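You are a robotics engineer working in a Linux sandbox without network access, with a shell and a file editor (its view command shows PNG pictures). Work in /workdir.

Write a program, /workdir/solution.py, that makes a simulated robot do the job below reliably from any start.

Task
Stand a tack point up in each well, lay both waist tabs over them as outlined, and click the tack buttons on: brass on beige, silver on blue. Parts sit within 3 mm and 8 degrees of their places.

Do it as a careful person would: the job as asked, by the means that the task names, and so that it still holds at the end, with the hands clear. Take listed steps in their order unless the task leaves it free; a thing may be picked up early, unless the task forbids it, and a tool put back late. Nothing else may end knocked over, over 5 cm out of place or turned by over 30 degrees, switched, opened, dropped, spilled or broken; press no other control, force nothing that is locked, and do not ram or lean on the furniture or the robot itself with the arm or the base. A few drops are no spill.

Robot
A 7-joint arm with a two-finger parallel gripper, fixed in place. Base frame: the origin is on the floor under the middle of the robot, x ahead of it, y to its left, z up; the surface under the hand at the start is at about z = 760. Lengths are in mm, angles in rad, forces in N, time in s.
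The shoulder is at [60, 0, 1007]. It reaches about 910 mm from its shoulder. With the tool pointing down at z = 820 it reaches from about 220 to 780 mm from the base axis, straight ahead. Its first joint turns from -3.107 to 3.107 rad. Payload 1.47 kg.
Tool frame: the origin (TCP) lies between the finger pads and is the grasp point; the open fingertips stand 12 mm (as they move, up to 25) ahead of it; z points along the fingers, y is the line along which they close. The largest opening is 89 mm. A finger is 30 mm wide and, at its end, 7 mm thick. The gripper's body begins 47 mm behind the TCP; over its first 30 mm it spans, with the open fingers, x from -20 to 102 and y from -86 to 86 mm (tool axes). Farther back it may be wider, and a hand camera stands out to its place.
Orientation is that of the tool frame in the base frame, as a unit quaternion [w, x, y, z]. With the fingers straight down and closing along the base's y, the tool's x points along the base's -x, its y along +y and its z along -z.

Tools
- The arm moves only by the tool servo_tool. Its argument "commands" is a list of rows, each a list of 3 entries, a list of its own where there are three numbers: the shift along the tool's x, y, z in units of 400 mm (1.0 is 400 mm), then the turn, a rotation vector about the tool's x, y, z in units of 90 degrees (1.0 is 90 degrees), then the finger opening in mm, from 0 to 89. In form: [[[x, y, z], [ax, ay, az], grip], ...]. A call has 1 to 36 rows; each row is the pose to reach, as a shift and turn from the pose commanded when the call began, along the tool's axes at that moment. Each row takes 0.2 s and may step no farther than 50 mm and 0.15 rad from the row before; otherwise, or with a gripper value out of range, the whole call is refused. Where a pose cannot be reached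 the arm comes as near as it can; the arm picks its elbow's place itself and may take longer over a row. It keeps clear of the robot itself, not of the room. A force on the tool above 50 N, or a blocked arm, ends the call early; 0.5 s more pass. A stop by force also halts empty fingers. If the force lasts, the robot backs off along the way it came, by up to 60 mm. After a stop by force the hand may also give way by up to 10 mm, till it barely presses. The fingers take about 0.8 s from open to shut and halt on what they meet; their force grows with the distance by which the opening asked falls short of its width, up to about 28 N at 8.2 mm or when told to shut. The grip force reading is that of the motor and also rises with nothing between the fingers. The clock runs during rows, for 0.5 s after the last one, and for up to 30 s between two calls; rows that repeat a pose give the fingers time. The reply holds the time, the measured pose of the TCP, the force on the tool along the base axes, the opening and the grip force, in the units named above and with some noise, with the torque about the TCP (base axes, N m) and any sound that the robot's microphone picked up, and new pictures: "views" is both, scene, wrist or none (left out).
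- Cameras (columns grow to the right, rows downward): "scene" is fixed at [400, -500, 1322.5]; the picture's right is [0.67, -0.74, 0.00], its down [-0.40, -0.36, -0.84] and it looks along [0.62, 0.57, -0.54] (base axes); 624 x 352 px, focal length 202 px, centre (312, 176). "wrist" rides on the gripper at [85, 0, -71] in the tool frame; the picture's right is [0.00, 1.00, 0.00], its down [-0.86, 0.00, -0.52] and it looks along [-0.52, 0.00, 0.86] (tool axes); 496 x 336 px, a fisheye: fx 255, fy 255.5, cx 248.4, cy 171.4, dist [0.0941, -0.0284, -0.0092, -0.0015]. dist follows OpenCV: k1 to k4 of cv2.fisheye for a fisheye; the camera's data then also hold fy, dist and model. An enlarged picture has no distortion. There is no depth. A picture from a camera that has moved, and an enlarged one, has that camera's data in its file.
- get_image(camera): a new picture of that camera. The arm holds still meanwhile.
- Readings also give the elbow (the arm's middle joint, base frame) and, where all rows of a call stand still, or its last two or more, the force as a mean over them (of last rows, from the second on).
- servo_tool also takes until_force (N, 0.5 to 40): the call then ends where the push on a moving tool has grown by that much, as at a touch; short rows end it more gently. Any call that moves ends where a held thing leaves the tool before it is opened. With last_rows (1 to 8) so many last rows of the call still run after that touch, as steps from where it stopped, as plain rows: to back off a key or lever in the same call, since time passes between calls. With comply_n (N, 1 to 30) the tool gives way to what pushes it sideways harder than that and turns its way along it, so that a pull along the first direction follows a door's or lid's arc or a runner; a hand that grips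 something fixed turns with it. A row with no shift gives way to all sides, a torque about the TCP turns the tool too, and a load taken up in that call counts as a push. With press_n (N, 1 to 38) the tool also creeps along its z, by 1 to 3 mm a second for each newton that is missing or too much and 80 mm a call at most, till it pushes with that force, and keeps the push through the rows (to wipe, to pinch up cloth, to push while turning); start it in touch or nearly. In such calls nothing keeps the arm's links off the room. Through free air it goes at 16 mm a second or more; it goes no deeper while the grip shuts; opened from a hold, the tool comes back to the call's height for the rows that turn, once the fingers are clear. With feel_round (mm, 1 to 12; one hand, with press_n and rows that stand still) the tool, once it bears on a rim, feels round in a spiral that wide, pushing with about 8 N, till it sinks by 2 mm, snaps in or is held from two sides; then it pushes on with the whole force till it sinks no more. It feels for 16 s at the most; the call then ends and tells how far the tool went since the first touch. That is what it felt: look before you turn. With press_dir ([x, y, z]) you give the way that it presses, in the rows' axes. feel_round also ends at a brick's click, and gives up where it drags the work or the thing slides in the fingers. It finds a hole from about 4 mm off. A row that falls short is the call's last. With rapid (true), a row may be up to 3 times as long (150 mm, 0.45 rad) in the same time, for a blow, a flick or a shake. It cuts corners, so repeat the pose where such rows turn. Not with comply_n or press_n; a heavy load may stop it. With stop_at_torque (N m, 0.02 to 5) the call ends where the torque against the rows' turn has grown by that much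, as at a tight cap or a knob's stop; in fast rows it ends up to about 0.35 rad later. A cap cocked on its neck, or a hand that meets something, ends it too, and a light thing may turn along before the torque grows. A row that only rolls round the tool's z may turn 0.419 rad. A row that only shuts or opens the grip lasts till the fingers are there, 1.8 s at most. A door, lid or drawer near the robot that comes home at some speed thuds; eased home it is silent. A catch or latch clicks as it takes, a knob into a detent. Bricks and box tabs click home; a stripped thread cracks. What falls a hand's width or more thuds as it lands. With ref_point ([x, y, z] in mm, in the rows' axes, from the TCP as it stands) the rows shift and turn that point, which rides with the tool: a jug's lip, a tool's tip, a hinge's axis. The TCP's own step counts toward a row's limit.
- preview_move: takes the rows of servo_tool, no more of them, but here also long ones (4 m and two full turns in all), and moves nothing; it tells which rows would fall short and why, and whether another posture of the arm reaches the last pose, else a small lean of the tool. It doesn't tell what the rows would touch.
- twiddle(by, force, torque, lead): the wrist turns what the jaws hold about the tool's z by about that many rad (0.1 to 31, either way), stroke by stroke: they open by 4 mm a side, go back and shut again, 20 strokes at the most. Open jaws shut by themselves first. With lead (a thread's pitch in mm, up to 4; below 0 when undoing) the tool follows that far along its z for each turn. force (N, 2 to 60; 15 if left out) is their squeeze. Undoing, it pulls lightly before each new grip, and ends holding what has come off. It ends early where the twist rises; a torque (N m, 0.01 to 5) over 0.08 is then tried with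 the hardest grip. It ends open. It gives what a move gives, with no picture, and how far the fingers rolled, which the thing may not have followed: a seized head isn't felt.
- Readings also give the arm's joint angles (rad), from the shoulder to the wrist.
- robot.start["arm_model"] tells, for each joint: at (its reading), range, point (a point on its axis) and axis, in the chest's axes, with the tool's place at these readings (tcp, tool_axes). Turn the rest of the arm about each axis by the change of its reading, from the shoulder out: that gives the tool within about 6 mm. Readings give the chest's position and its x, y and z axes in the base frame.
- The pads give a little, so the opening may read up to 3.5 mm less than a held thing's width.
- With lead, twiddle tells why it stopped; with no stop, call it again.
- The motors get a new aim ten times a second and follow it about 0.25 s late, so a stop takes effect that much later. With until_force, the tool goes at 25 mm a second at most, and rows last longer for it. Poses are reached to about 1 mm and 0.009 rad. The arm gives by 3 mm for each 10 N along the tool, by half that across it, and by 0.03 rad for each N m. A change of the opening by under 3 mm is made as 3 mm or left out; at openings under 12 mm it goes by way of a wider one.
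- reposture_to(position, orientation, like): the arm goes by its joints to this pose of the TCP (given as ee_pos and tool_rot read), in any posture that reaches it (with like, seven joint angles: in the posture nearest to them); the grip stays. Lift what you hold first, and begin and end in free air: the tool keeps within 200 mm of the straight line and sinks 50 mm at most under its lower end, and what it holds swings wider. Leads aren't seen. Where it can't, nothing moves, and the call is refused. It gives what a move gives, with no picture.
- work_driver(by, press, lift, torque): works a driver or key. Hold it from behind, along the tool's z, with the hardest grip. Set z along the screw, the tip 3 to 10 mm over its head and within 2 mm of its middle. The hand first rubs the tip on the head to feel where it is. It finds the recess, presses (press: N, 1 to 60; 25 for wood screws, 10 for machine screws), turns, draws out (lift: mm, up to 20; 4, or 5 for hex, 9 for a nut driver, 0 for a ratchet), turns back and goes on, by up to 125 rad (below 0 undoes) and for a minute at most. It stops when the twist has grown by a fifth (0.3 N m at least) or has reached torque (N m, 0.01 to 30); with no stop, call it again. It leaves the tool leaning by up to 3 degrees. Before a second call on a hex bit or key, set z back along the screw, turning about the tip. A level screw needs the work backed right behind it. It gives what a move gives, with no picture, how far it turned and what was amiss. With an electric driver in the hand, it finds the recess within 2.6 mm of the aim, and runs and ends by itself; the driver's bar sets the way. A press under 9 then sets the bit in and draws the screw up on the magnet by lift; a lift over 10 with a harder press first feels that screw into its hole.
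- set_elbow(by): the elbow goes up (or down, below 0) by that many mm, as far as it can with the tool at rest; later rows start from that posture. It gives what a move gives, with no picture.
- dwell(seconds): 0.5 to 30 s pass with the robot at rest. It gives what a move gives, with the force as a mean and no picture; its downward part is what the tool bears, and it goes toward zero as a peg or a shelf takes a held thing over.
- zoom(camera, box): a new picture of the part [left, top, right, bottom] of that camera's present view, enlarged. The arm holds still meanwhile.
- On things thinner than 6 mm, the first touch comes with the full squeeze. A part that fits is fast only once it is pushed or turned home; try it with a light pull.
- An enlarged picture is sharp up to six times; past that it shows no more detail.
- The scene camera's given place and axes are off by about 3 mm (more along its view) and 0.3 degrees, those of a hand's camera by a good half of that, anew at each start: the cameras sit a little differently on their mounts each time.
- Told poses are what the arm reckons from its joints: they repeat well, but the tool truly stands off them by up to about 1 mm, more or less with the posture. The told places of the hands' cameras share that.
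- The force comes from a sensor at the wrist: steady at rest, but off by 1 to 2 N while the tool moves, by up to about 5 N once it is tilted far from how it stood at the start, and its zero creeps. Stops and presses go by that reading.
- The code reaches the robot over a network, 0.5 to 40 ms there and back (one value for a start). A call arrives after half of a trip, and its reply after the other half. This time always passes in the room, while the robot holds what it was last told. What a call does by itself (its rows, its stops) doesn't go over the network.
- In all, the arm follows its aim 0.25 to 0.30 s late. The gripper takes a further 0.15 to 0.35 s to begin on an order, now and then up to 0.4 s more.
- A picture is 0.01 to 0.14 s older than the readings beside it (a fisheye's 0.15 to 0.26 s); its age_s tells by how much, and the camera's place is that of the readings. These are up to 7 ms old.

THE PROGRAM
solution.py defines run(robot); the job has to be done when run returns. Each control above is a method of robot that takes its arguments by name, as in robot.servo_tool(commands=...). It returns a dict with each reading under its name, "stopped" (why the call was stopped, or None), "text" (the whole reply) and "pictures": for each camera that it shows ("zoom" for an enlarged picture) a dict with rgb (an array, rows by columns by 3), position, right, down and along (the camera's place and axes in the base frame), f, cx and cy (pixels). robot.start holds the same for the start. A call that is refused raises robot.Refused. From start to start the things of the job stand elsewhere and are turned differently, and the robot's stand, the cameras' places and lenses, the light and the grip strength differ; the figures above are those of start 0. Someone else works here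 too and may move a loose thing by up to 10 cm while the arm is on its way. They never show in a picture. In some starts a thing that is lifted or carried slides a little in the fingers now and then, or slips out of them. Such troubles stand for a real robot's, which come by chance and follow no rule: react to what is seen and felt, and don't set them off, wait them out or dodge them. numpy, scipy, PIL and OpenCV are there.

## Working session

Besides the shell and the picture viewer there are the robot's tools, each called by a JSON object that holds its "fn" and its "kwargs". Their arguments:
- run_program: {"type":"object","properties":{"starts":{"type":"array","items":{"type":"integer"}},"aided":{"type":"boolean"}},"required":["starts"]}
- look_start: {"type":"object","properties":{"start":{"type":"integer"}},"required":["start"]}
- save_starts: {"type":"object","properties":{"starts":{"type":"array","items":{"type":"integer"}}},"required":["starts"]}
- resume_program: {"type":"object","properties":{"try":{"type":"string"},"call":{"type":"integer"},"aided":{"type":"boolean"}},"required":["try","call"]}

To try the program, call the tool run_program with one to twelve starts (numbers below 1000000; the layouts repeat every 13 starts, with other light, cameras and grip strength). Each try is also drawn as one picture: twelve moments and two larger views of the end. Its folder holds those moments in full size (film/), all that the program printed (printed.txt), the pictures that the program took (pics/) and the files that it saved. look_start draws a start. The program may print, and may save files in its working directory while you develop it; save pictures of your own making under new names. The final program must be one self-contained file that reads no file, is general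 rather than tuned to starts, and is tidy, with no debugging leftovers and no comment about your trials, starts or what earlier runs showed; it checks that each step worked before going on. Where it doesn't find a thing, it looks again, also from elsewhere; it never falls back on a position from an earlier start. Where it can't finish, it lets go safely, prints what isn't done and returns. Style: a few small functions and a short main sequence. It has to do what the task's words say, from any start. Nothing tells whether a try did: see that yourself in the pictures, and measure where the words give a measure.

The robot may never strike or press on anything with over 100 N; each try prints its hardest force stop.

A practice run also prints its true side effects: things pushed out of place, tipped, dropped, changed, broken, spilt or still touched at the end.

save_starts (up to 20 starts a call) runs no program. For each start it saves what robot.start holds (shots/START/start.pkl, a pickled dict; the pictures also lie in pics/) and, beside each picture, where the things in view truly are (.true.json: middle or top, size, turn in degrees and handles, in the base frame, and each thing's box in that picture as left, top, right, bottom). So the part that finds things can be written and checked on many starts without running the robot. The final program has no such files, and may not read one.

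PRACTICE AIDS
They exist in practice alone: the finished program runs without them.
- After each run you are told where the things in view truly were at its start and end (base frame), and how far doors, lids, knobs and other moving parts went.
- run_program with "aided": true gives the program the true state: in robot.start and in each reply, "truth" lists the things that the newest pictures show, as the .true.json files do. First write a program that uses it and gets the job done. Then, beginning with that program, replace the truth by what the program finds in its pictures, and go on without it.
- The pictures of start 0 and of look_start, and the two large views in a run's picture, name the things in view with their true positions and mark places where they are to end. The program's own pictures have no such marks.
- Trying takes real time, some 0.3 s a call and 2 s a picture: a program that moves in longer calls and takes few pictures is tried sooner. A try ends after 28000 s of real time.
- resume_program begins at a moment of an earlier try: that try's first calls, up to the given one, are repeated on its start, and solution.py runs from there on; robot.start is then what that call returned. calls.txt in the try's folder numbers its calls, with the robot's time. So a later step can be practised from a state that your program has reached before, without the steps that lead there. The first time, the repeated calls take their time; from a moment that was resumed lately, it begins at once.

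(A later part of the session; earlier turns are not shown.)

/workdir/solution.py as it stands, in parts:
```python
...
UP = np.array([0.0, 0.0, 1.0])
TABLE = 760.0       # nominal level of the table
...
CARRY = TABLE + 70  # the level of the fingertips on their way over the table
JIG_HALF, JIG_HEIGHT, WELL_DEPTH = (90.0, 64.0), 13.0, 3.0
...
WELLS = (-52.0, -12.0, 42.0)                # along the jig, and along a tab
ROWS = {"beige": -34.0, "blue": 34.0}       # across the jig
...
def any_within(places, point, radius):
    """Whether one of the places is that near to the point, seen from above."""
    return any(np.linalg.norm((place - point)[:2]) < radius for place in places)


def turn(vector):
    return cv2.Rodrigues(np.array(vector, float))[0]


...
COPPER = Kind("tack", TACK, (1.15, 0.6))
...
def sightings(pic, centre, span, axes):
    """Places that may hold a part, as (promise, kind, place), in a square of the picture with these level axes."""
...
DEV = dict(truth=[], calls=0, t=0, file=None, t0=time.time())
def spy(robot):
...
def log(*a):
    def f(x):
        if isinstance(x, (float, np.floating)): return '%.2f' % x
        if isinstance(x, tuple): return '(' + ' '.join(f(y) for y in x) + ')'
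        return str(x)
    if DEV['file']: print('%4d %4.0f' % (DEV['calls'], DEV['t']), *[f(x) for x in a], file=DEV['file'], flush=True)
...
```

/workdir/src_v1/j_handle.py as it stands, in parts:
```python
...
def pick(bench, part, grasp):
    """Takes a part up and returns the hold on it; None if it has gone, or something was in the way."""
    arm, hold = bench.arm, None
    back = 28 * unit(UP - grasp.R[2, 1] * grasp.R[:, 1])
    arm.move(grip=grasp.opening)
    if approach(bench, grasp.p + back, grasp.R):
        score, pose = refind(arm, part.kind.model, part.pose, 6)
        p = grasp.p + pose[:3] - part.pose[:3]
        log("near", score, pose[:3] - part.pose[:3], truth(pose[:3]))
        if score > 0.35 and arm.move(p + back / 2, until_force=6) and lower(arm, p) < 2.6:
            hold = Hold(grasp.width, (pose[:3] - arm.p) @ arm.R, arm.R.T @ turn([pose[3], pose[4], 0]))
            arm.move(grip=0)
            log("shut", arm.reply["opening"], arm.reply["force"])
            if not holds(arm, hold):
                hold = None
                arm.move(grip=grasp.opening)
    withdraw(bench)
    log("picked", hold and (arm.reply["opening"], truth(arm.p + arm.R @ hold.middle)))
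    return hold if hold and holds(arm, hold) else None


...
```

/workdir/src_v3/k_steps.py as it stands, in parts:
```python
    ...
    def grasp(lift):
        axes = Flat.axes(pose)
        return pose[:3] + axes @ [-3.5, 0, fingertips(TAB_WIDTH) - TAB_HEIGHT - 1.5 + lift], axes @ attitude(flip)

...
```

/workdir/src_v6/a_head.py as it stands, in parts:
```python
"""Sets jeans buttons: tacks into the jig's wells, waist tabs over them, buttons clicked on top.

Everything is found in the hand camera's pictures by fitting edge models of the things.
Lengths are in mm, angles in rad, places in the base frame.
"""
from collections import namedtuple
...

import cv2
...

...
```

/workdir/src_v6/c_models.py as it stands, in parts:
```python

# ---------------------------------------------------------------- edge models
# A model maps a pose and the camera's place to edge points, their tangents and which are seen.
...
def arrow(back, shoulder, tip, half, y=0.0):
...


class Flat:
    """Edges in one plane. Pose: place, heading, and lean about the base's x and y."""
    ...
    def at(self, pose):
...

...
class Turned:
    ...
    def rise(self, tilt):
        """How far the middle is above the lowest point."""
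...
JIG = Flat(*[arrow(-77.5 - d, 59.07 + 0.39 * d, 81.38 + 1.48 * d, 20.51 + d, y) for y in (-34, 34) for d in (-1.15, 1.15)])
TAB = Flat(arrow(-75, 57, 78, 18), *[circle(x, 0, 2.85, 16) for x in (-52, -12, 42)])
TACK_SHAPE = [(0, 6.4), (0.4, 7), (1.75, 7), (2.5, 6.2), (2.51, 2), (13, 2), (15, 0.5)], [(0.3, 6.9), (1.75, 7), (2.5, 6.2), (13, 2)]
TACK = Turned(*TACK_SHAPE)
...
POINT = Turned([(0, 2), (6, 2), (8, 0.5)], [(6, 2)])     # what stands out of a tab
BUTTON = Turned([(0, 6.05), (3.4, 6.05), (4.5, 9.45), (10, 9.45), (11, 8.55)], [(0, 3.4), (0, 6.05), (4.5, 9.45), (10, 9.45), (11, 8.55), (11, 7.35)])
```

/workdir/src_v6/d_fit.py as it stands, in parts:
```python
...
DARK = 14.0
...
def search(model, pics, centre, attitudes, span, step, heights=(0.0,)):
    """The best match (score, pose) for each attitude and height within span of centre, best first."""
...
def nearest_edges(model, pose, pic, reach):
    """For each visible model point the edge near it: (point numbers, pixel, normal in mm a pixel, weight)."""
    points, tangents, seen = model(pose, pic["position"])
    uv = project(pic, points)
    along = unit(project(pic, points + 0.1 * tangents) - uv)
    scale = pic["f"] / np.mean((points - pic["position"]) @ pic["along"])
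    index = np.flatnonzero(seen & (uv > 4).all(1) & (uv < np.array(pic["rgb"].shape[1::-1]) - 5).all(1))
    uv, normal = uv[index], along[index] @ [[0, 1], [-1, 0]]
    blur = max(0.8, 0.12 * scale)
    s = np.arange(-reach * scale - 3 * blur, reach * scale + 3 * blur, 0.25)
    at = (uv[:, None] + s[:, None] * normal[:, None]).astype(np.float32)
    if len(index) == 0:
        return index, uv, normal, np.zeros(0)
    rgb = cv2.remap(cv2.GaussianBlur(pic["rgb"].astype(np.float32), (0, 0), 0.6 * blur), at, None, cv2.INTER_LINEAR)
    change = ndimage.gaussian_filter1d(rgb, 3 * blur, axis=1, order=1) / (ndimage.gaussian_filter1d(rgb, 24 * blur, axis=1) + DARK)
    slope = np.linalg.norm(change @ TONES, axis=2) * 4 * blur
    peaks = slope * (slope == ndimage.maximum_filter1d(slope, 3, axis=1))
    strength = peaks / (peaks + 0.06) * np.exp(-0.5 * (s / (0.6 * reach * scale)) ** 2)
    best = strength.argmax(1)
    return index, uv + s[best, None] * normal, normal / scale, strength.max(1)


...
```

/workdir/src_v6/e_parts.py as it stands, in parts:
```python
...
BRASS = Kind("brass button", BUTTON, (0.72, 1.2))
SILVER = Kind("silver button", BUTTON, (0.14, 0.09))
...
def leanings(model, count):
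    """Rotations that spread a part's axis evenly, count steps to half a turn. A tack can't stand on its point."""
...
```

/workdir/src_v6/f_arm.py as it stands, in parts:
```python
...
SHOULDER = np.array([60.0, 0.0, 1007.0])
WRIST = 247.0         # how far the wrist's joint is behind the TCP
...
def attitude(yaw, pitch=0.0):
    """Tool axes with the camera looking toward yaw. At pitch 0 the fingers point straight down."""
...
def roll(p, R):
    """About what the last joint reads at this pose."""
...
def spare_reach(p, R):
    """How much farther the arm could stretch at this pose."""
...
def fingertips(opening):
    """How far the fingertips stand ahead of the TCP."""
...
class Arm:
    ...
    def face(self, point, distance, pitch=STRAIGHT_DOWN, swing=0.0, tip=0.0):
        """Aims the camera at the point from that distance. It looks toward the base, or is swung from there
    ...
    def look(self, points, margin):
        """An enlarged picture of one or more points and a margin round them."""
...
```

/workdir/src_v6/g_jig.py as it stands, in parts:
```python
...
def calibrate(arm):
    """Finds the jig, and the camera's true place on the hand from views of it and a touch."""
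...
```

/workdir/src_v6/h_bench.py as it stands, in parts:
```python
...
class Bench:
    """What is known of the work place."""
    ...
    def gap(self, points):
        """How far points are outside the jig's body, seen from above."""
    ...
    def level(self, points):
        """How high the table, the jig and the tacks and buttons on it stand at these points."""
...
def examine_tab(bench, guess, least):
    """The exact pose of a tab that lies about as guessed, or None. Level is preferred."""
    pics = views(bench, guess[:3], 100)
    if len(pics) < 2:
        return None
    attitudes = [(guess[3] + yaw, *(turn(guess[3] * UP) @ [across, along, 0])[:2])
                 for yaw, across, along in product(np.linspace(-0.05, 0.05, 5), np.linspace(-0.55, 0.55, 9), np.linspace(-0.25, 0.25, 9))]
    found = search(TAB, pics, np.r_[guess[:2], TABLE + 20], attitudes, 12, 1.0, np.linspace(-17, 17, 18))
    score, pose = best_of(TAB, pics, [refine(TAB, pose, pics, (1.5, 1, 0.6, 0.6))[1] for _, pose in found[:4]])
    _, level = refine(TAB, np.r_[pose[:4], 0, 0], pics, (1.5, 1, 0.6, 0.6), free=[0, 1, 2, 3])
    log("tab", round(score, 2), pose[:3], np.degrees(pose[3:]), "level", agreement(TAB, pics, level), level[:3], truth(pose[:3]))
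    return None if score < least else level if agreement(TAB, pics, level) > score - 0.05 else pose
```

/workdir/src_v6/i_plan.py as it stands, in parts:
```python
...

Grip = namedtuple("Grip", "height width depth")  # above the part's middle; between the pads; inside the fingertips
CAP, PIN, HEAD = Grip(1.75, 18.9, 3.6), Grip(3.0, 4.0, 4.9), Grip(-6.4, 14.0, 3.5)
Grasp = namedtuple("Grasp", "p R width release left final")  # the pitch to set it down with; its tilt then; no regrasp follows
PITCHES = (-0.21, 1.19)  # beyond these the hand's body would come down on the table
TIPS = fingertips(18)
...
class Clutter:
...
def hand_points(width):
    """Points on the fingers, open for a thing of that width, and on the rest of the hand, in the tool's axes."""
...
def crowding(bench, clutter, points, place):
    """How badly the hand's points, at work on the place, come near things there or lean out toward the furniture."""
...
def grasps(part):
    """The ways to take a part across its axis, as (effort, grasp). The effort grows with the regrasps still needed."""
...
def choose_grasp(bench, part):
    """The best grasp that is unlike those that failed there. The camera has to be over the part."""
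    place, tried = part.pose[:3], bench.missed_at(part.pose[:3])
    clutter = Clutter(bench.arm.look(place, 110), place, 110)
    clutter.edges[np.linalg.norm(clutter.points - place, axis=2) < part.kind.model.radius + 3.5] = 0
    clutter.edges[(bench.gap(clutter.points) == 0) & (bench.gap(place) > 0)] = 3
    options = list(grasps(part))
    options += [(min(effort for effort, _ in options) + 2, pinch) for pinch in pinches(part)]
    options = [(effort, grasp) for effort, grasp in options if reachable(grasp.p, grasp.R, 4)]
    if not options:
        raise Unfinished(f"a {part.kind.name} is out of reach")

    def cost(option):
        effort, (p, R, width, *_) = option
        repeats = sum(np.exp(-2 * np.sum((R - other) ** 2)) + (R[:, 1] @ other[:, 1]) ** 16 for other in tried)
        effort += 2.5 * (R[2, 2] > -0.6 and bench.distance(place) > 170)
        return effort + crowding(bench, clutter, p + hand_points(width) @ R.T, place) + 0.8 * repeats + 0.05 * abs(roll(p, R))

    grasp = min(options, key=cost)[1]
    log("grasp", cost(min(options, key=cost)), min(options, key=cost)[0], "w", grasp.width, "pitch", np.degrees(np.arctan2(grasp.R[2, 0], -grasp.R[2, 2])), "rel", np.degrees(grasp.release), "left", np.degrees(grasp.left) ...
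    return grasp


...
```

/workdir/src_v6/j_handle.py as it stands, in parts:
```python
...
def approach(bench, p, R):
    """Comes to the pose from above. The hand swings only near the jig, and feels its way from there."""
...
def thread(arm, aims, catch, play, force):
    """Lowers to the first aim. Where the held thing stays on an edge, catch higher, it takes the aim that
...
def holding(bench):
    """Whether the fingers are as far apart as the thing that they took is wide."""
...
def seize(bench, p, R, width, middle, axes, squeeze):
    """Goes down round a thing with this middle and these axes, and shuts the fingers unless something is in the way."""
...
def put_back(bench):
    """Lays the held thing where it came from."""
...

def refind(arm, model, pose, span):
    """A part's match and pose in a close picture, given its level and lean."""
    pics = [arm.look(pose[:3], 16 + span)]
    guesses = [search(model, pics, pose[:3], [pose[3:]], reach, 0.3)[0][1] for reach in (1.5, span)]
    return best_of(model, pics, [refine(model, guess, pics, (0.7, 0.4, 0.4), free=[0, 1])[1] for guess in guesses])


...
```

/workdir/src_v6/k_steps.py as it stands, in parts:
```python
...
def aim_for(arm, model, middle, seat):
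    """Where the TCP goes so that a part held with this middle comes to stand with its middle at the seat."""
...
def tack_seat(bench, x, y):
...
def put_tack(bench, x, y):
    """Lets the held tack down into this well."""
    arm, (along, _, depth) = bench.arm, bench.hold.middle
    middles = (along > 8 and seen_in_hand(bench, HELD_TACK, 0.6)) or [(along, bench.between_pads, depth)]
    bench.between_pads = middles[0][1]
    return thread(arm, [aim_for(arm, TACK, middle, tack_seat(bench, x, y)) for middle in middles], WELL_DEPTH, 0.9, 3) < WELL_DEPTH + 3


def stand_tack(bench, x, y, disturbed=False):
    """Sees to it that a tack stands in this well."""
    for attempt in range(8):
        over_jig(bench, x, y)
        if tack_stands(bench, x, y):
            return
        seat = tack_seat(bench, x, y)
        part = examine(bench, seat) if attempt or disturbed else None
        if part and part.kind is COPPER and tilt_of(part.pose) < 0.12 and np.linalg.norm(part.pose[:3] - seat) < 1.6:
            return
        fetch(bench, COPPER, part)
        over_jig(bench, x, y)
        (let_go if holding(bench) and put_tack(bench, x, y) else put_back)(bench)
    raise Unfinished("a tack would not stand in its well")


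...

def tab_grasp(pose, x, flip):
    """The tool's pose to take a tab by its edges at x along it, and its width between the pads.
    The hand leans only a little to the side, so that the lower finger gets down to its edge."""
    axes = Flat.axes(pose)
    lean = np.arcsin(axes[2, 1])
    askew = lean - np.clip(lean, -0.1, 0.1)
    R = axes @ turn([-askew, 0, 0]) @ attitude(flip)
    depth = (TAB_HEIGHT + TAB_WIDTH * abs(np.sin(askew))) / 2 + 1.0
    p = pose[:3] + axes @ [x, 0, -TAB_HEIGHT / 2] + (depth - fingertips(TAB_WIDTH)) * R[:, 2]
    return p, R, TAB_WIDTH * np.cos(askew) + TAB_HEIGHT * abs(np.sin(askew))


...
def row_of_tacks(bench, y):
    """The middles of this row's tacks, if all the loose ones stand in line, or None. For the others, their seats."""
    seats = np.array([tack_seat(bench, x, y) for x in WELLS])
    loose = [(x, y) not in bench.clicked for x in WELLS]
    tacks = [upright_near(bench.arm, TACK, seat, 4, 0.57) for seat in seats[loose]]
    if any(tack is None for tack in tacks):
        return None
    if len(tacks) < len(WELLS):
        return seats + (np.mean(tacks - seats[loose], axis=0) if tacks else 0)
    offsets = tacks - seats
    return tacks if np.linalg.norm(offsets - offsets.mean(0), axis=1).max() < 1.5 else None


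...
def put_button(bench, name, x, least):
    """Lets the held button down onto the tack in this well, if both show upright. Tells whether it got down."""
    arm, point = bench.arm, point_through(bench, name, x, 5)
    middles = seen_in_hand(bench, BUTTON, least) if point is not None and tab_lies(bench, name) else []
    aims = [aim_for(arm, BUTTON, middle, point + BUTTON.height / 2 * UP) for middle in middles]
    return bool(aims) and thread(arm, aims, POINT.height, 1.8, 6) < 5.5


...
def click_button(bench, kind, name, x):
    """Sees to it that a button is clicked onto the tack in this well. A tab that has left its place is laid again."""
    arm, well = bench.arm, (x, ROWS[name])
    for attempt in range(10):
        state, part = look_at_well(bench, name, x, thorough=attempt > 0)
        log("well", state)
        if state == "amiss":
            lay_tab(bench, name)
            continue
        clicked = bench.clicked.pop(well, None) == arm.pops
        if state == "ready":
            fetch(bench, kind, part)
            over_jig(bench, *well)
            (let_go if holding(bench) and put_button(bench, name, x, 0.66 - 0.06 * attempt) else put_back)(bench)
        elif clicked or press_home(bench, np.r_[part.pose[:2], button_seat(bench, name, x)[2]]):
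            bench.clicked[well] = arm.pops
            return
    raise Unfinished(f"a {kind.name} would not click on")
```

```bash
cd /workdir; python3 - <<'E'
def sub(f,*pairs):
    s=open(f).read()
    for a,b in pairs:
        assert s.count(a)==1,a
        s=s.replace(a,b)
    open(f,'w').write(s)
sub('src/j_handle.py',
('''def refind(arm, model, pose, span):''','''def deliver(bench, kind, placed):
    """Lets go of a part that got into its place. Any other goes back, and is noted there."""
    p, R = bench.hold.origin
    if not placed and holding(bench):
        bench.sightings.append((1.0, kind, p + R @ bench.hold.middle))
    (let_go if placed else put_back)(bench)


def refind(arm, model, pose, span):'''))
sub('src/k_steps.py',
("(let_go if holding(bench) and put_tack(bench, x, y) else put_back)(bench)","deliver(bench, COPPER, holding(bench) and put_tack(bench, x, y))"),
("(let_go if holding(bench) and put_button(bench, name, x, 0.66 - 0.06 * attempt) else put_back)(bench)","deliver(bench, kind, holding(bench) and put_button(bench, name, x, 0.66 - 0.06 * attempt))"))
E
./build.sh; python3 -m pyflakes solution.py 2>&1 | head; python3 -m pycodestyle --max-line-length=130 solution.py 2>&1 | head -40; awk 'length>125 {print FILENAME":"FNR": "length}' solution.py | wc -l; awk 'length>125 {print FNR": "$0}' solution.py
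```

```text
1336 solution.py
python3.13: No module named pyflakes
python3.13: No module named pycodestyle
21
149: TACK_SHAPE = [(0, 6.4), (0.4, 7), (1.75, 7), (2.5, 6.2), (2.51, 2), (13, 2), (15, 0.5)], [(0.3, 6.9), (1.75, 7), (2.5, 6.2), (13, 2)]
153: BUTTON = Turned([(0, 6.05), (3.4, 6.05), (4.5, 9.45), (10, 9.45), (11, 8.55)], [(0, 3.4), (0, 6.05), (4.5, 9.45), (10, 9.45), (11, 8.55), (11, 7.35)])
237:     return [(best[row, col], np.r_[centre + np.r_[np.array([col, row]) - len(best) // 2, 0] * step, attitudes[which[row, col]]])
255:     change = ndimage.gaussian_filter1d(rgb, 3 * blur, axis=1, order=1) / (ndimage.gaussian_filter1d(rgb, 24 * blur, axis=1) + DARK)
319:     scores = [cv2.matchTemplate(field, piece, cv2.TM_CCORR).max() / (np.linalg.norm(piece, axis=2).sum() + 1e-6) for piece in pieces]
440:         self.arrived = aim is not None and not reply["stopped"] and np.linalg.norm(aim[0] - self.p) < 3 and np.abs(aim[1] - self.R).max() < 0.025
493:         size = max(np.ptp(uv, axis=0).max() / 2 + margin * camera["f"] / np.linalg.norm(points.mean(0) - camera["position"]), 42)
548:         pics = [arm.look(JIG.at(pose), 20) for swing, pitch, distance in ((0, 0.5, 330), (2.1, 0, 220), (0, 0, 200), (-2.1, 0, 220))
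557:             return np.concatenate(seen + [(x[:6] - arm.told_mount) / np.repeat([4, 0.01], 3), [0 if top is None else 10 * (x[8] - top)]])
679:     return part._replace(pose=part.pose + [0, 0, change, 0, 0]) if abs(change) <= 3 and bench.gap(part.pose[:3]) > 0 else part
745:                  for yaw, across, along in product(np.linspace(-0.05, 0.05, 5), np.linspace(-0.55, 0.55, 9), np.linspace(-0.25, 0.25, 9))]
755: Grasp = namedtuple("Grasp", "p R width release left final")  # the pitch to set it down with; its tilt then; no regrasp follows
854:         yield (1.5 * regrasps + 1.2 * left + 0.5 * lean + 0.2 * abs(release) + 2 * abs(R[2, 1]) + 0.15 * max(fall, 0) + off_pad,
866:         yield Grasp(np.r_[(centre - x * R[:, 0])[:2], level + TIPS], R, BUTTON.height if model is BUTTON else 3.3, 0.0, tilt, False)
885:         return effort + crowding(bench, clutter, p + hand_points(width) @ R.T, place) + 0.8 * repeats + 0.05 * abs(roll(p, R))
1014:     poses = [(middle - R @ bench.hold.middle, R) for R in (attitude(yaw, grasp.release) for yaw in np.arange(36) * np.pi / 18)]
1103:     return thread(arm, [aim_for(arm, TACK, middle, tack_seat(bench, x, y)) for middle in middles], WELL_DEPTH, 0.9, 3) < WELL_DEPTH + 3
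1158:         score, pose = search(TAB, [pic], pose[:3], [pose[3:] + [yaw, 0, 0] for yaw in np.linspace(-0.04, 0.04, 5)], 7, 0.6)[0]
1196:     """Threads the held tab onto the tacks of this row, if they all stand and it isn't held askew. Tells whether it got down."""
1207:     down = abs(level[2, 1]) < 0.1 and approach(bench, p + 35 * UP, R) and thread(arm, [p], TACK.height - WELL_DEPTH, 1.5, 4) < 8
1321:     tacks = [(f"tack {n + 1} of the {name} row", stand_tack, (x, y)) for name, y in ROWS.items() for n, x in enumerate(WELLS)]
```

```bash
cd /workdir; awk 'length>120 && $1 !~ /^log\(/ {print FILENAME":"FNR": "$0}' src/*.py | sed 's/^src\///'; python3 - <<'E'
import ast
t=ast.parse(open('solution.py').read())
used={n.id for n in ast.walk(t) if isinstance(n,ast.Name) and isinstance(n.ctx,ast.Load)}|{n.attr for n in ast.walk(t) if isinstance(n,ast.Attribute) and isinstance(n.ctx,ast.Load)}
for n in ast.walk(t):
    if isinstance(n,(ast.FunctionDef,ast.ClassDef)) and n.name not in used and not n.name.startswith('__'): print('unused def',n.name)
    if isinstance(n,ast.FunctionDef):
        st={m.id for m in ast.walk(n) if isinstance(m,ast.Name) and isinstance(m.ctx,ast.Store)}|{a.arg for a in n.args.args}
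        ld={m.id for m in ast.walk(n) if isinstance(m,ast.Name) and isinstance(m.ctx,ast.Load)}
        if st-ld-{'_','self'}: print(n.name,'unused',st-ld-{'_','self'})
for n in t.body:
    if isinstance(n,ast.Assign):
        for m in ast.walk(n):
            if isinstance(m,ast.Name) and isinstance(m.ctx,ast.Store) and m.id not in used: print('unused const',m.id)
print(sum(isinstance(n,ast.FunctionDef) for n in ast.walk(t)),'functions')
E
```

```text
c_models.py:55:         walls = [(np.arange(a[0] + 0.5, b[0], 0.8), a[1]) for a, b in zip(self.profile, self.profile[1:]) if a[1] == b[1]]
c_models.py:73:             seen &= (np.linalg.norm(np.cross(tangents, sight), axis=1) > 0.35) & (points @ np.cross(side, UP) > self.front)
c_models.py:77: JIG = Flat(*[arrow(-77.5 - d, 59.07 + 0.39 * d, 81.38 + 1.48 * d, 20.51 + d, y) for y in (-34, 34) for d in (-1.15, 1.15)])
c_models.py:79: TACK_SHAPE = [(0, 6.4), (0.4, 7), (1.75, 7), (2.5, 6.2), (2.51, 2), (13, 2), (15, 0.5)], [(0.3, 6.9), (1.75, 7), (2.5, 6.2), (13, 2)]
c_models.py:83: BUTTON = Turned([(0, 6.05), (3.4, 6.05), (4.5, 9.45), (10, 9.45), (11, 8.55)], [(0, 3.4), (0, 6.05), (4.5, 9.45), (10, 9.45), (11, 8.55), (11, 7.35)])
d_fit.py:84:     return [(best[row, col], np.r_[centre + np.r_[np.array([col, row]) - len(best) // 2, 0] * step, attitudes[which[row, col]]])
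d_fit.py:102:     change = ndimage.gaussian_filter1d(rgb, 3 * blur, axis=1, order=1) / (ndimage.gaussian_filter1d(rgb, 24 * blur, axis=1) + DARK)
e_parts.py:31:     """How well the model matches in the three worst of eight sectors round its middle. Corners of other things fail here."""
e_parts.py:35:     scores = [cv2.matchTemplate(field, piece, cv2.TM_CCORR).max() / (np.linalg.norm(piece, axis=2).sum() + 1e-6) for piece in pieces]
e_parts.py:62:     found = search(model, pics, point, leanings(model, 12), span, 0.5, np.arange(TABLE + 2, TABLE + 32, 1.25) - point[2])
f_arm.py:33:     return spare_reach(p, R) > margin and not any_within([SHOULDER], p - WRIST * R[:, 2], 170) and abs(roll(p, R)) < 2.75
f_arm.py:64:         self.arrived = aim is not None and not reply["stopped"] and np.linalg.norm(aim[0] - self.p) < 3 and np.abs(aim[1] - self.R).max() < 0.025
f_arm.py:117:         size = max(np.ptp(uv, axis=0).max() / 2 + margin * camera["f"] / np.linalg.norm(points.mean(0) - camera["position"]), 42)
g_jig.py:36:         pics = [arm.look(JIG.at(pose), 20) for swing, pitch, distance in ((0, 0.5, 330), (2.1, 0, 220), (0, 0, 200), (-2.1, 0, 220))
g_jig.py:45:             return np.concatenate(seen + [(x[:6] - arm.told_mount) / np.repeat([4, 0.01], 3), [0 if top is None else 10 * (x[8] - top)]])
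h_bench.py:107:     return part._replace(pose=part.pose + [0, 0, change, 0, 0]) if abs(change) <= 3 and bench.gap(part.pose[:3]) > 0 else part
h_bench.py:175:                  for yaw, across, along in product(np.linspace(-0.05, 0.05, 5), np.linspace(-0.55, 0.55, 9), np.linspace(-0.25, 0.25, 9))]
i_plan.py:6: Grasp = namedtuple("Grasp", "p R width release left final")  # the pitch to set it down with; its tilt then; no regrasp follows
i_plan.py:105:         yield (1.5 * regrasps + 1.2 * left + 0.5 * lean + 0.2 * abs(release) + 2 * abs(R[2, 1]) + 0.15 * max(fall, 0) + off_pad,
i_plan.py:117:         yield Grasp(np.r_[(centre - x * R[:, 0])[:2], level + TIPS], R, BUTTON.height if model is BUTTON else 3.3, 0.0, tilt, False)
i_plan.py:136:         return effort + crowding(bench, clutter, p + hand_points(width) @ R.T, place) + 0.8 * repeats + 0.05 * abs(roll(p, R))
j_handle.py:4: Hold = namedtuple("Hold", "width middle axes origin")  # of the held thing, in the tool's axes; the tool's pose as it took it
j_handle.py:110:             seize(bench, grasp.p + pose[:3] - part.pose[:3], grasp.R, grasp.width, pose[:3], turn([pose[3], pose[4], 0]), 0)
j_handle.py:119:     poses = [(middle - R @ bench.hold.middle, R) for R in (attitude(yaw, grasp.release) for yaw in np.arange(36) * np.pi / 18)]
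j_handle.py:130:     """Ends with a part of this kind upright in the fingers. One that lies tilted or far off is first stood up nearby."""
k_steps.py:56:     _, pose = search(TACK, [bench.arm.seen], middle, [a for a in leanings(TACK, 21) if np.linalg.norm(a) < 0.35], 2, 0.3)[0]
k_steps.py:66:     return thread(arm, [aim_for(arm, TACK, middle, tack_seat(bench, x, y)) for middle in middles], WELL_DEPTH, 0.9, 3) < WELL_DEPTH + 3
k_steps.py:100:     """Where along the tab and which way round to take it: near its middle, but clear of the tacks and of failed grasps."""
k_steps.py:121:         score, pose = search(TAB, [pic], pose[:3], [pose[3:] + [yaw, 0, 0] for yaw in np.linspace(-0.04, 0.04, 5)], 7, 0.6)[0]
k_steps.py:140:     found = search(TAB, [pic], pose[:3], [pose[3:] + [yaw, 0, 0] for yaw in (-0.01, 0, 0.01)], 4, 0.5, np.arange(-4.0, 3))
k_steps.py:162:     """Threads the held tab onto the tacks of this row, if they all stand and it isn't held askew. Tells whether it got down."""
k_steps.py:173:     down = abs(level[2, 1]) < 0.1 and approach(bench, p + 35 * UP, R) and thread(arm, [p], TACK.height - WELL_DEPTH, 1.5, 4) < 8
z_main.py:6:     tacks = [(f"tack {n + 1} of the {name} row", stand_tack, (x, y)) for name, y in ROWS.items() for n, x in enumerate(WELLS)]
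unused def run
__call__ unused {'eye', 'cull'}
137 functions
```

```bash
cd /workdir; python3 - <<'E'
def sub(f,*pairs):
    f='src/'+f; s=open(f).read()
    for a,b in pairs:
        assert s.count(a)==1,a
        s=s.replace(a,b)
    open(f,'w').write(s)
sub('c_models.py',
("        walls = [(np.arange(a[0] + 0.5, b[0], 0.8), a[1]) for a, b in zip(self.profile, self.profile[1:]) if a[1] == b[1]]\n",
 "        walls = [(np.arange(a[0] + 0.5, b[0], 0.8), a[1])\n                 for a, b in zip(self.profile, self.profile[1:]) if a[1] == b[1]]\n"),
("            seen &= (np.linalg.norm(np.cross(tangents, sight), axis=1) > 0.35) & (points @ np.cross(side, UP) > self.front)\n",
 "            seen &= np.linalg.norm(np.cross(tangents, sight), axis=1) > 0.35\n            seen &= points @ np.cross(side, UP) > self.front\n"),
("JIG = Flat(*[arrow(-77.5 - d, 59.07 + 0.39 * d, 81.38 + 1.48 * d, 20.51 + d, y) for y in (-34, 34) for d in (-1.15, 1.15)])",
 "JIG = Flat(*[arrow(-77.5 - d, 59.07 + 0.39 * d, 81.38 + 1.48 * d, 20.51 + d, y)  # both edges of each printed outline\n             for y in ROWS.values() for d in (-1.15, 1.15)])"),
("for x in (-52, -12, 42)])","for x in WELLS])"),
("TACK_SHAPE = [(0, 6.4), (0.4, 7), (1.75, 7), (2.5, 6.2), (2.51, 2), (13, 2), (15, 0.5)], [(0.3, 6.9), (1.75, 7), (2.5, 6.2), (13, 2)]",
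 "TACK_SHAPE = ([(0, 6.4), (0.4, 7), (1.75, 7), (2.5, 6.2), (2.51, 2), (13, 2), (15, 0.5)],\n              [(0.3, 6.9), (1.75, 7), (2.5, 6.2), (13, 2)])"),
("(11, 8.55)], [(0, 3.4),","(11, 8.55)],\n                [(0, 3.4),"))
sub('d_fit.py',
("""    return [(best[row, col], np.r_[centre + np.r_[np.array([col, row]) - len(best) // 2, 0] * step, attitudes[which[row, col]]])
            for row, col in cells]
""","""    places = centre + np.c_[cells[:, ::-1] - len(best) // 2, np.zeros(len(cells))] * step
    return [(best[row, col], np.r_[place, attitudes[which[row, col]]]) for place, (row, col) in zip(places, cells)]
"""),
("""    change = ndimage.gaussian_filter1d(rgb, 3 * blur, axis=1, order=1) / (ndimage.gaussian_filter1d(rgb, 24 * blur, axis=1) + DARK)
""","""    light = ndimage.gaussian_filter1d(rgb, 24 * blur, axis=1) + DARK
    change = ndimage.gaussian_filter1d(rgb, 3 * blur, axis=1, order=1) / light
"""),
("""    peaks = slope * (slope == ndimage.maximum_filter1d(slope, 3, axis=1))
    strength = peaks / (peaks + 0.06)""","""    crests = slope * (slope == ndimage.maximum_filter1d(slope, 3, axis=1))
    strength = crests / (crests + 0.06)"""))
sub('e_parts.py',
('"""How well the model matches in the three worst of eight sectors round its middle. Corners of other things fail here."""',
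 '"""The model\'s match in the three worst of eight sectors round its middle. Corners of other things fail here."""'),
("+ 1e-6) for piece in pieces]","+ 1e-6)\n              for piece in pieces]"),
("    found = search(model, pics, point, leanings(model, 12), span, 0.5, np.arange(TABLE + 2, TABLE + 32, 1.25) - point[2])\n",
 "    heights = np.arange(TABLE + 2, TABLE + 32, 1.25) - point[2]\n    found = search(model, pics, point, leanings(model, 12), span, 0.5, heights)\n"))
sub('f_arm.py',
("    return spare_reach(p, R) > margin and not any_within([SHOULDER], p - WRIST * R[:, 2], 170) and abs(roll(p, R)) < 2.75\n",
 "    cramped = any_within([SHOULDER], p - WRIST * R[:, 2], 170)\n    return spare_reach(p, R) > margin and not cramped and abs(roll(p, R)) < 2.75\n"),
("""        self.arrived = aim is not None and not reply["stopped"] and np.linalg.norm(aim[0] - self.p) < 3 and np.abs(aim[1] - self.R).max() < 0.025
""","""        self.arrived = (aim is not None and not reply["stopped"]
                        and np.linalg.norm(aim[0] - self.p) < 3 and np.abs(aim[1] - self.R).max() < 0.025)
"""),
("""        size = max(np.ptp(uv, axis=0).max() / 2 + margin * camera["f"] / np.linalg.norm(points.mean(0) - camera["position"]), 42)
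""","""        distance = np.linalg.norm(points.mean(0) - camera["position"])
        size = max(np.ptp(uv, axis=0).max() / 2 + margin * camera["f"] / distance, 42)
"""))
sub('g_jig.py',
("""        pics = [arm.look(JIG.at(pose), 20) for swing, pitch, distance in ((0, 0.5, 330), (2.1, 0, 220), (0, 0, 200), (-2.1, 0, 220))
                if arm.face(pose[:3], distance, pitch, swing)]
""","""        pics = [arm.look(JIG.at(pose), 20)
                for swing, pitch, distance in ((0, 0.5, 330), (2.1, 0, 220), (0, 0, 200), (-2.1, 0, 220))
                if arm.face(pose[:3], distance, pitch, swing)]
"""),
("""            return np.concatenate(seen + [(x[:6] - arm.told_mount) / np.repeat([4, 0.01], 3), [0 if top is None else 10 * (x[8] - top)]])
""","""            told = (x[:6] - arm.told_mount) / np.repeat([4, 0.01], 3)
            return np.concatenate(seen + [told, [0 if top is None else 10 * (x[8] - top)]])
"""))
sub('h_bench.py',
("""    return part._replace(pose=part.pose + [0, 0, change, 0, 0]) if abs(change) <= 3 and bench.gap(part.pose[:3]) > 0 else part
""","""    if abs(change) > 3 or bench.gap(part.pose[:3]) == 0:
        return part
    return part._replace(pose=part.pose + [0, 0, change, 0, 0])
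"""),
("""    attitudes = [(guess[3] + yaw, *(turn(guess[3] * UP) @ [across, along, 0])[:2])
                 for yaw, across, along in product(np.linspace(-0.05, 0.05, 5), np.linspace(-0.55, 0.55, 9), np.linspace(-0.25, 0.25, 9))]
""","""    changes = product(np.linspace(-0.05, 0.05, 5), np.linspace(-0.55, 0.55, 9), np.linspace(-0.25, 0.25, 9))
    attitudes = [(guess[3] + yaw, *(turn(guess[3] * UP) @ [across, along, 0])[:2]) for yaw, across, along in changes]
"""))
sub('i_plan.py',
("""Grip = namedtuple("Grip", "height width depth")  # above the part's middle; between the pads; inside the fingertips
CAP, PIN, HEAD = Grip(1.75, 18.9, 3.6), Grip(3.0, 4.0, 4.9), Grip(-6.4, 14.0, 3.5)
Grasp = namedtuple("Grasp", "p R width release left final")  # the pitch to set it down with; its tilt then; no regrasp follows
""","""# Where a part is held: how far above its middle, how wide it is there, and how far inside the fingertips.
Grip = namedtuple("Grip", "height width depth")
CAP, PIN, HEAD = Grip(1.75, 18.9, 3.6), Grip(3.0, 4.0, 4.9), Grip(-6.4, 14.0, 3.5)
# The tool's pose, the width held, the pitch to set the part down with, the tilt left then, and whether it needs none.
Grasp = namedtuple("Grasp", "p R width release left final")
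"""),
("""        yield (1.5 * regrasps + 1.2 * left + 0.5 * lean + 0.2 * abs(release) + 2 * abs(R[2, 1]) + 0.15 * max(fall, 0) + off_pad,
               Grasp(p, R, grip.width, release, left, final))
""","""        effort = 1.5 * regrasps + 1.2 * left + 0.5 * lean + 0.2 * abs(release) + 2 * abs(R[2, 1]) + 0.15 * max(fall, 0)
        yield effort + off_pad, Grasp(p, R, grip.width, release, left, final)
"""),
("""        yield Grasp(np.r_[(centre - x * R[:, 0])[:2], level + TIPS], R, BUTTON.height if model is BUTTON else 3.3, 0.0, tilt, False)
""","""        p = np.r_[(centre - x * R[:, 0])[:2], level + TIPS]
        yield Grasp(p, R, BUTTON.height if model is BUTTON else 3.3, 0.0, tilt, False)
"""),
("""        effort += 2.5 * (R[2, 2] > -0.6 and bench.distance(place) > 170)
        return effort + crowding(bench, clutter, p + hand_points(width) @ R.T, place) + 0.8 * repeats + 0.05 * abs(roll(p, R))
""","""        effort += 2.5 * (R[2, 2] > -0.6 and bench.distance(place) > 170) + 0.05 * abs(roll(p, R))
        return effort + crowding(bench, clutter, p + hand_points(width) @ R.T, place) + 0.8 * repeats
"""),
("""    grasp = min(options, key=cost)[1]
    log("grasp", cost(min(options, key=cost)), min(options, key=cost)[0], "w", grasp.width, "pitch", np.degrees(np.arctan2(grasp.R[2, 0], -grasp.R[2, 2])), "rel", np.degrees(grasp.release), "left", np.degrees(grasp.left), "roll", roll(grasp.p, grasp.R), (place - grasp.p) @ grasp.R)
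    return grasp
""","""    _, grasp = min(options, key=cost)
    log("grasp", cost(min(options, key=cost)), min(options, key=cost)[0], "w", grasp.width, "pitch", np.degrees(np.arctan2(grasp.R[2, 0], -grasp.R[2, 2])), "rel", np.degrees(grasp.release), "left", np.degrees(grasp.left), "roll", roll(grasp.p, grasp.R), (place - grasp.p) @ grasp.R)
    return grasp
"""))
sub('j_handle.py',
("""Hold = namedtuple("Hold", "width middle axes origin")  # of the held thing, in the tool's axes; the tool's pose as it took it
""","""# The held thing's width, its middle and axes in the tool's axes, and the tool's pose for putting it back.
Hold = namedtuple("Hold", "width middle axes origin")
"""),
("""            seize(bench, grasp.p + pose[:3] - part.pose[:3], grasp.R, grasp.width, pose[:3], turn([pose[3], pose[4], 0]), 0)
""","""            p = grasp.p + pose[:3] - part.pose[:3]
            seize(bench, p, grasp.R, grasp.width, pose[:3], turn([pose[3], pose[4], 0]), squeeze=0)
"""),
("""    poses = [(middle - R @ bench.hold.middle, R) for R in (attitude(yaw, grasp.release) for yaw in np.arange(36) * np.pi / 18)]
""","""    attitudes = [attitude(yaw, grasp.release) for yaw in np.arange(36) * np.pi / 18]
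    poses = [(middle - R @ bench.hold.middle, R) for R in attitudes]
"""),
("One that lies tilted or far off is first stood up nearby.","One that lies tilted is first stood up near the jig."))
sub('k_steps.py',
("""    _, pose = search(TACK, [bench.arm.seen], middle, [a for a in leanings(TACK, 21) if np.linalg.norm(a) < 0.35], 2, 0.3)[0]
""","""    slight = [lean for lean in leanings(TACK, 21) if np.linalg.norm(lean) < 0.35]
    _, pose = search(TACK, [bench.arm.seen], middle, slight, 2, 0.3)[0]
"""),
('''    """Lets the held tack down into this well."""''','''    """Lets the held tack down into this well. Tells whether it got down."""'''),
("""    return thread(arm, [aim_for(arm, TACK, middle, tack_seat(bench, x, y)) for middle in middles], WELL_DEPTH, 0.9, 3) < WELL_DEPTH + 3
""","""    aims = [aim_for(arm, TACK, middle, tack_seat(bench, x, y)) for middle in middles]
    return thread(arm, aims, WELL_DEPTH, play=0.9, force=3) < WELL_DEPTH + 3
"""),
("thread(arm, aims, POINT.height, 1.8, 6)","thread(arm, aims, POINT.height, play=1.8, force=6)"),
("Where along the tab and which way round to take it: near its middle, but clear of the tacks and of failed grasps.","Where along the tab and which way round to take it: near its middle, clear of tacks and of failed grasps."),
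("""        score, pose = search(TAB, [pic], pose[:3], [pose[3:] + [yaw, 0, 0] for yaw in np.linspace(-0.04, 0.04, 5)], 7, 0.6)[0]
""","""        score, pose = search(TAB, [pic], pose[:3], turned_from(pose, 0.04, 5), 7, 0.6)[0]
"""),
("""[pose[3:] + [yaw, 0, 0] for yaw in (-0.01, 0, 0.01)], 4, 0.5""","""turned_from(pose, 0.01, 3), 4, 0.5"""),
("""def tab_grasp(pose, x, flip):""",'''def turned_from(pose, most, count):
    """Attitudes like that of a flat thing's pose, with its heading changed by up to most either way."""
    return [pose[3:] + [yaw, 0, 0] for yaw in np.linspace(-most, most, count)]


def tab_grasp(pose, x, flip):'''),
("Threads the held tab onto the tacks of this row, if they all stand and it isn't held askew. Tells whether it got down.","Threads the held tab onto this row's tacks, if they stand and it isn't held askew. Tells whether it got down."),
("""    down = abs(level[2, 1]) < 0.1 and approach(bench, p + 35 * UP, R) and thread(arm, [p], TACK.height - WELL_DEPTH, 1.5, 4) < 8
""","""    down = (abs(level[2, 1]) < 0.1 and approach(bench, p + 35 * UP, R)
            and thread(arm, [p], TACK.height - WELL_DEPTH, play=1.5, force=4) < 8)
"""))
open('src/z_main.py','w').write('''

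# ---------------------------------------------------------------- the job

def job_steps():
    """The steps in their order, as (label, function, arguments)."""
    tacks = [(f"tack {n + 1} of the {name} row", stand_tack, (x, y))
             for name, y in ROWS.items() for n, x in enumerate(WELLS)]
    tabs = [(f"the {name} tab", lay_tab, (name,)) for name in ROWS]
    buttons = [(f"{kind.name} {n + 1}", click_button, (kind, name, x))
               for name, kind in (("beige", BRASS), ("blue", SILVER)) for n, x in enumerate(WELLS)]
    return tacks + tabs + buttons + [(f"the last check of {label}", *rest) for label, *rest in buttons]


def run(robot):
    spy(robot)
    bench, steps = Bench(Arm(robot)), job_steps()
    log("start", DEV.update(arm=bench.arm))
    try:
        bench.jig = calibrate(bench.arm)
        while steps:
            _, step, arguments = steps[0]
            log("=====", steps[0][0])
            step(bench, *arguments)
            steps.pop(0)
    except (Unfinished, robot.Refused) as trouble:
        print(f"Stopped: {trouble}. Not done: {', '.join(label for label, _, _ in steps)}.")
        if bench.hold:
            put_back(bench)
    bench.arm.rise(CARRY + 100)
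    log("end")
''')
E
./build.sh; awk 'length>120 {print FNR": "$0}' solution.py; python3 - <<'E'
import re
s=open('/workdir/solution.py').read()
print([ (m.start(),len(m.group())) for m in re.finditer(r'\n{4,}',s)])
L=s.split('\n')
for i,l in enumerate(L):
    if l.startswith('# ------'): print(i,repr(L[i-3][:20]),repr(L[i-2]),repr(L[i-1]),l[60:])
print(re.findall(r'.*(?:log\(|truth|keep\(|DEV|spy).*',s))
E
```

```text
1373 solution.py
[]
26 'ROWS = {"beige": -34' 'TAB_COLOURS = {"beige": (0.22, 0.32), "blue": (-0.45, -0.32)}   # redness, yellowness' '' ------ geometry
71 '    return eye + (po' '' '' ------ edge models
159 'BUTTON = Turned([(0,' '                [(0, 3.4), (0, 6.05), (4.5, 9.45), (10, 9.45), (11, 8.55), (11, 7.35)])' '' ------ fitting models to pictures
291 '    return weights.s' '' '' ------ telling parts in pictures
385 '    return None' '' '' ------ the arm and its camera
524 '    A = pic["told"] ' '    return dict(pic, position=pic["tcp"] + A @ mount[:3], right=A[:, 0], down=A[:, 1], along=A[:, 2])' '' ------ the jig
590 '    arm.move(p + 50 ' '    return level if level is not None and abs(level - point[2]) < 3 else None' '' ------ finding things on the table
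765 '    _, level = refin' '    return None if score < least else level if agreement(TAB, pics, level) > score - 0.05 else pose' '' ------ choosing how to take a part
919 '    merit = np.minim' '    return clutter.points[np.unravel_index(merit.argmax(), merit.shape)], clutter' '' ------ handling
1062 '                part' '    raise Unfinished(f"a {kind.name} could not be taken up")' '' ------ tacks
1144 '    raise Unfinished' '' '' ------ tabs
1278 '    raise Unfinished' '' '' ------ buttons
1348 '    raise Unfinished' '' '' ------ the job
['    return np.log(rgb + DARK) @ TONES']
```

```bash
cd /workdir && ls && cat build.sh && wc -l src/*.py solution.py && head -5 src/b_geom.py src/c_models.py src/d_fit.py && tail -3 src/a_head.py | cat -A | tail -3
```

```text
__pycache__
ba.py
base.py
build.sh
cal.pkl
check.py
det.pkl
dev.py
exp1.py
exp10.py
exp11.py
exp12.py
exp13.py
exp14.py
exp15.py
exp16.py
exp17.py
exp18.py
exp19.py
exp2.py
exp20.py
exp21.py
exp22.py
exp23.py
exp24.py
exp3.py
exp4.py
exp5.py
exp6.py
exp7.py
exp8.py
exp9.py
expR.py
expS.py
gold.pkl
gset.pkl
id.pkl
mont.py
pics
picsat.py
runs
shots
show.sh
show_truth.py
solution.py
src
src_v1
src_v2
src_v3
src_v4
src_v5
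src_v6
start0
stats.py
summ.sh
t_a.py
t_cal.py
t_clut.py
t_cov.py
t_det.py
t_det2.py
t_det3.py
t_geo.py
t_gs.py
t_gset.py
t_h.py
t_hand.py
t_id.py
t_id2.py
t_k.py
t_laid.py
t_laid2.py
t_lay.py
t_lv.py
t_m.py
t_pen.py
t_pen2.py
t_pen3.py
t_pen4.py
t_pin.py
t_plan.py
t_prof.py
t_reach.py
t_s37.py
t_seat.py
t_shift.py
t_st.py
t_stay.py
t_sv2.py
t_sv3.py
t_sv4.py
t_sv5.py
t_sv6.py
t_sv7.py
t_sv8.py
t_tab.py
t_tab2.py
t_th.py
t_th2.py
t_well.py
thand.pkl
v
vis.py
xcommon.py
#!/bin/sh
# build.sh dev [exp.py] -> solution.py with logging (exp.py replaces run);  build.sh -> final, log lines stripped
cd /workdir
if [ "$1" = dev ]; then shift; cat src/*.py xcommon.py "$@" > solution.py
else cat src/*.py | grep -v -E '^\s*(log\(|spy\(robot\))' > solution.py; fi
python3 -m py_compile solution.py && wc -l solution.py
    25 src/a_head.py
    45 src/b_geom.py
    88 src/c_models.py
   132 src/d_fit.py
    95 src/e_parts.py
   139 src/f_arm.py
    67 src/g_jig.py
   182 src/h_bench.py
   156 src/i_plan.py
   149 src/j_handle.py
   296 src/k_steps.py
    31 src/z_main.py
  1373 solution.py
  2778 total
==> src/b_geom.py <==

# ---------------------------------------------------------------- geometry

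def unit(v):
    return v / (np.linalg.norm(v, axis=-1, keepdims=True) + 1e-12)

==> src/c_models.py <==

# ---------------------------------------------------------------- edge models
# A model maps a pose and the camera's place to edge points, their tangents and which are seen.

def polygon(corners, step):

==> src/d_fit.py <==

# ---------------------------------------------------------------- fitting models to pictures

DARK = 14.0
TONES = np.array([[1 / 3, 2, 0], [1 / 3, -2, 1], [1 / 3, 0, -1]], np.float32)
WELLS = (-52.0, -12.0, 42.0)                # along the jig, and along a tab$
ROWS = {"beige": -34.0, "blue": 34.0}       # across the jig$
TAB_COLOURS = {"beige": (0.22, 0.32), "blue": (-0.45, -0.32)}   # redness, yellowness$
```

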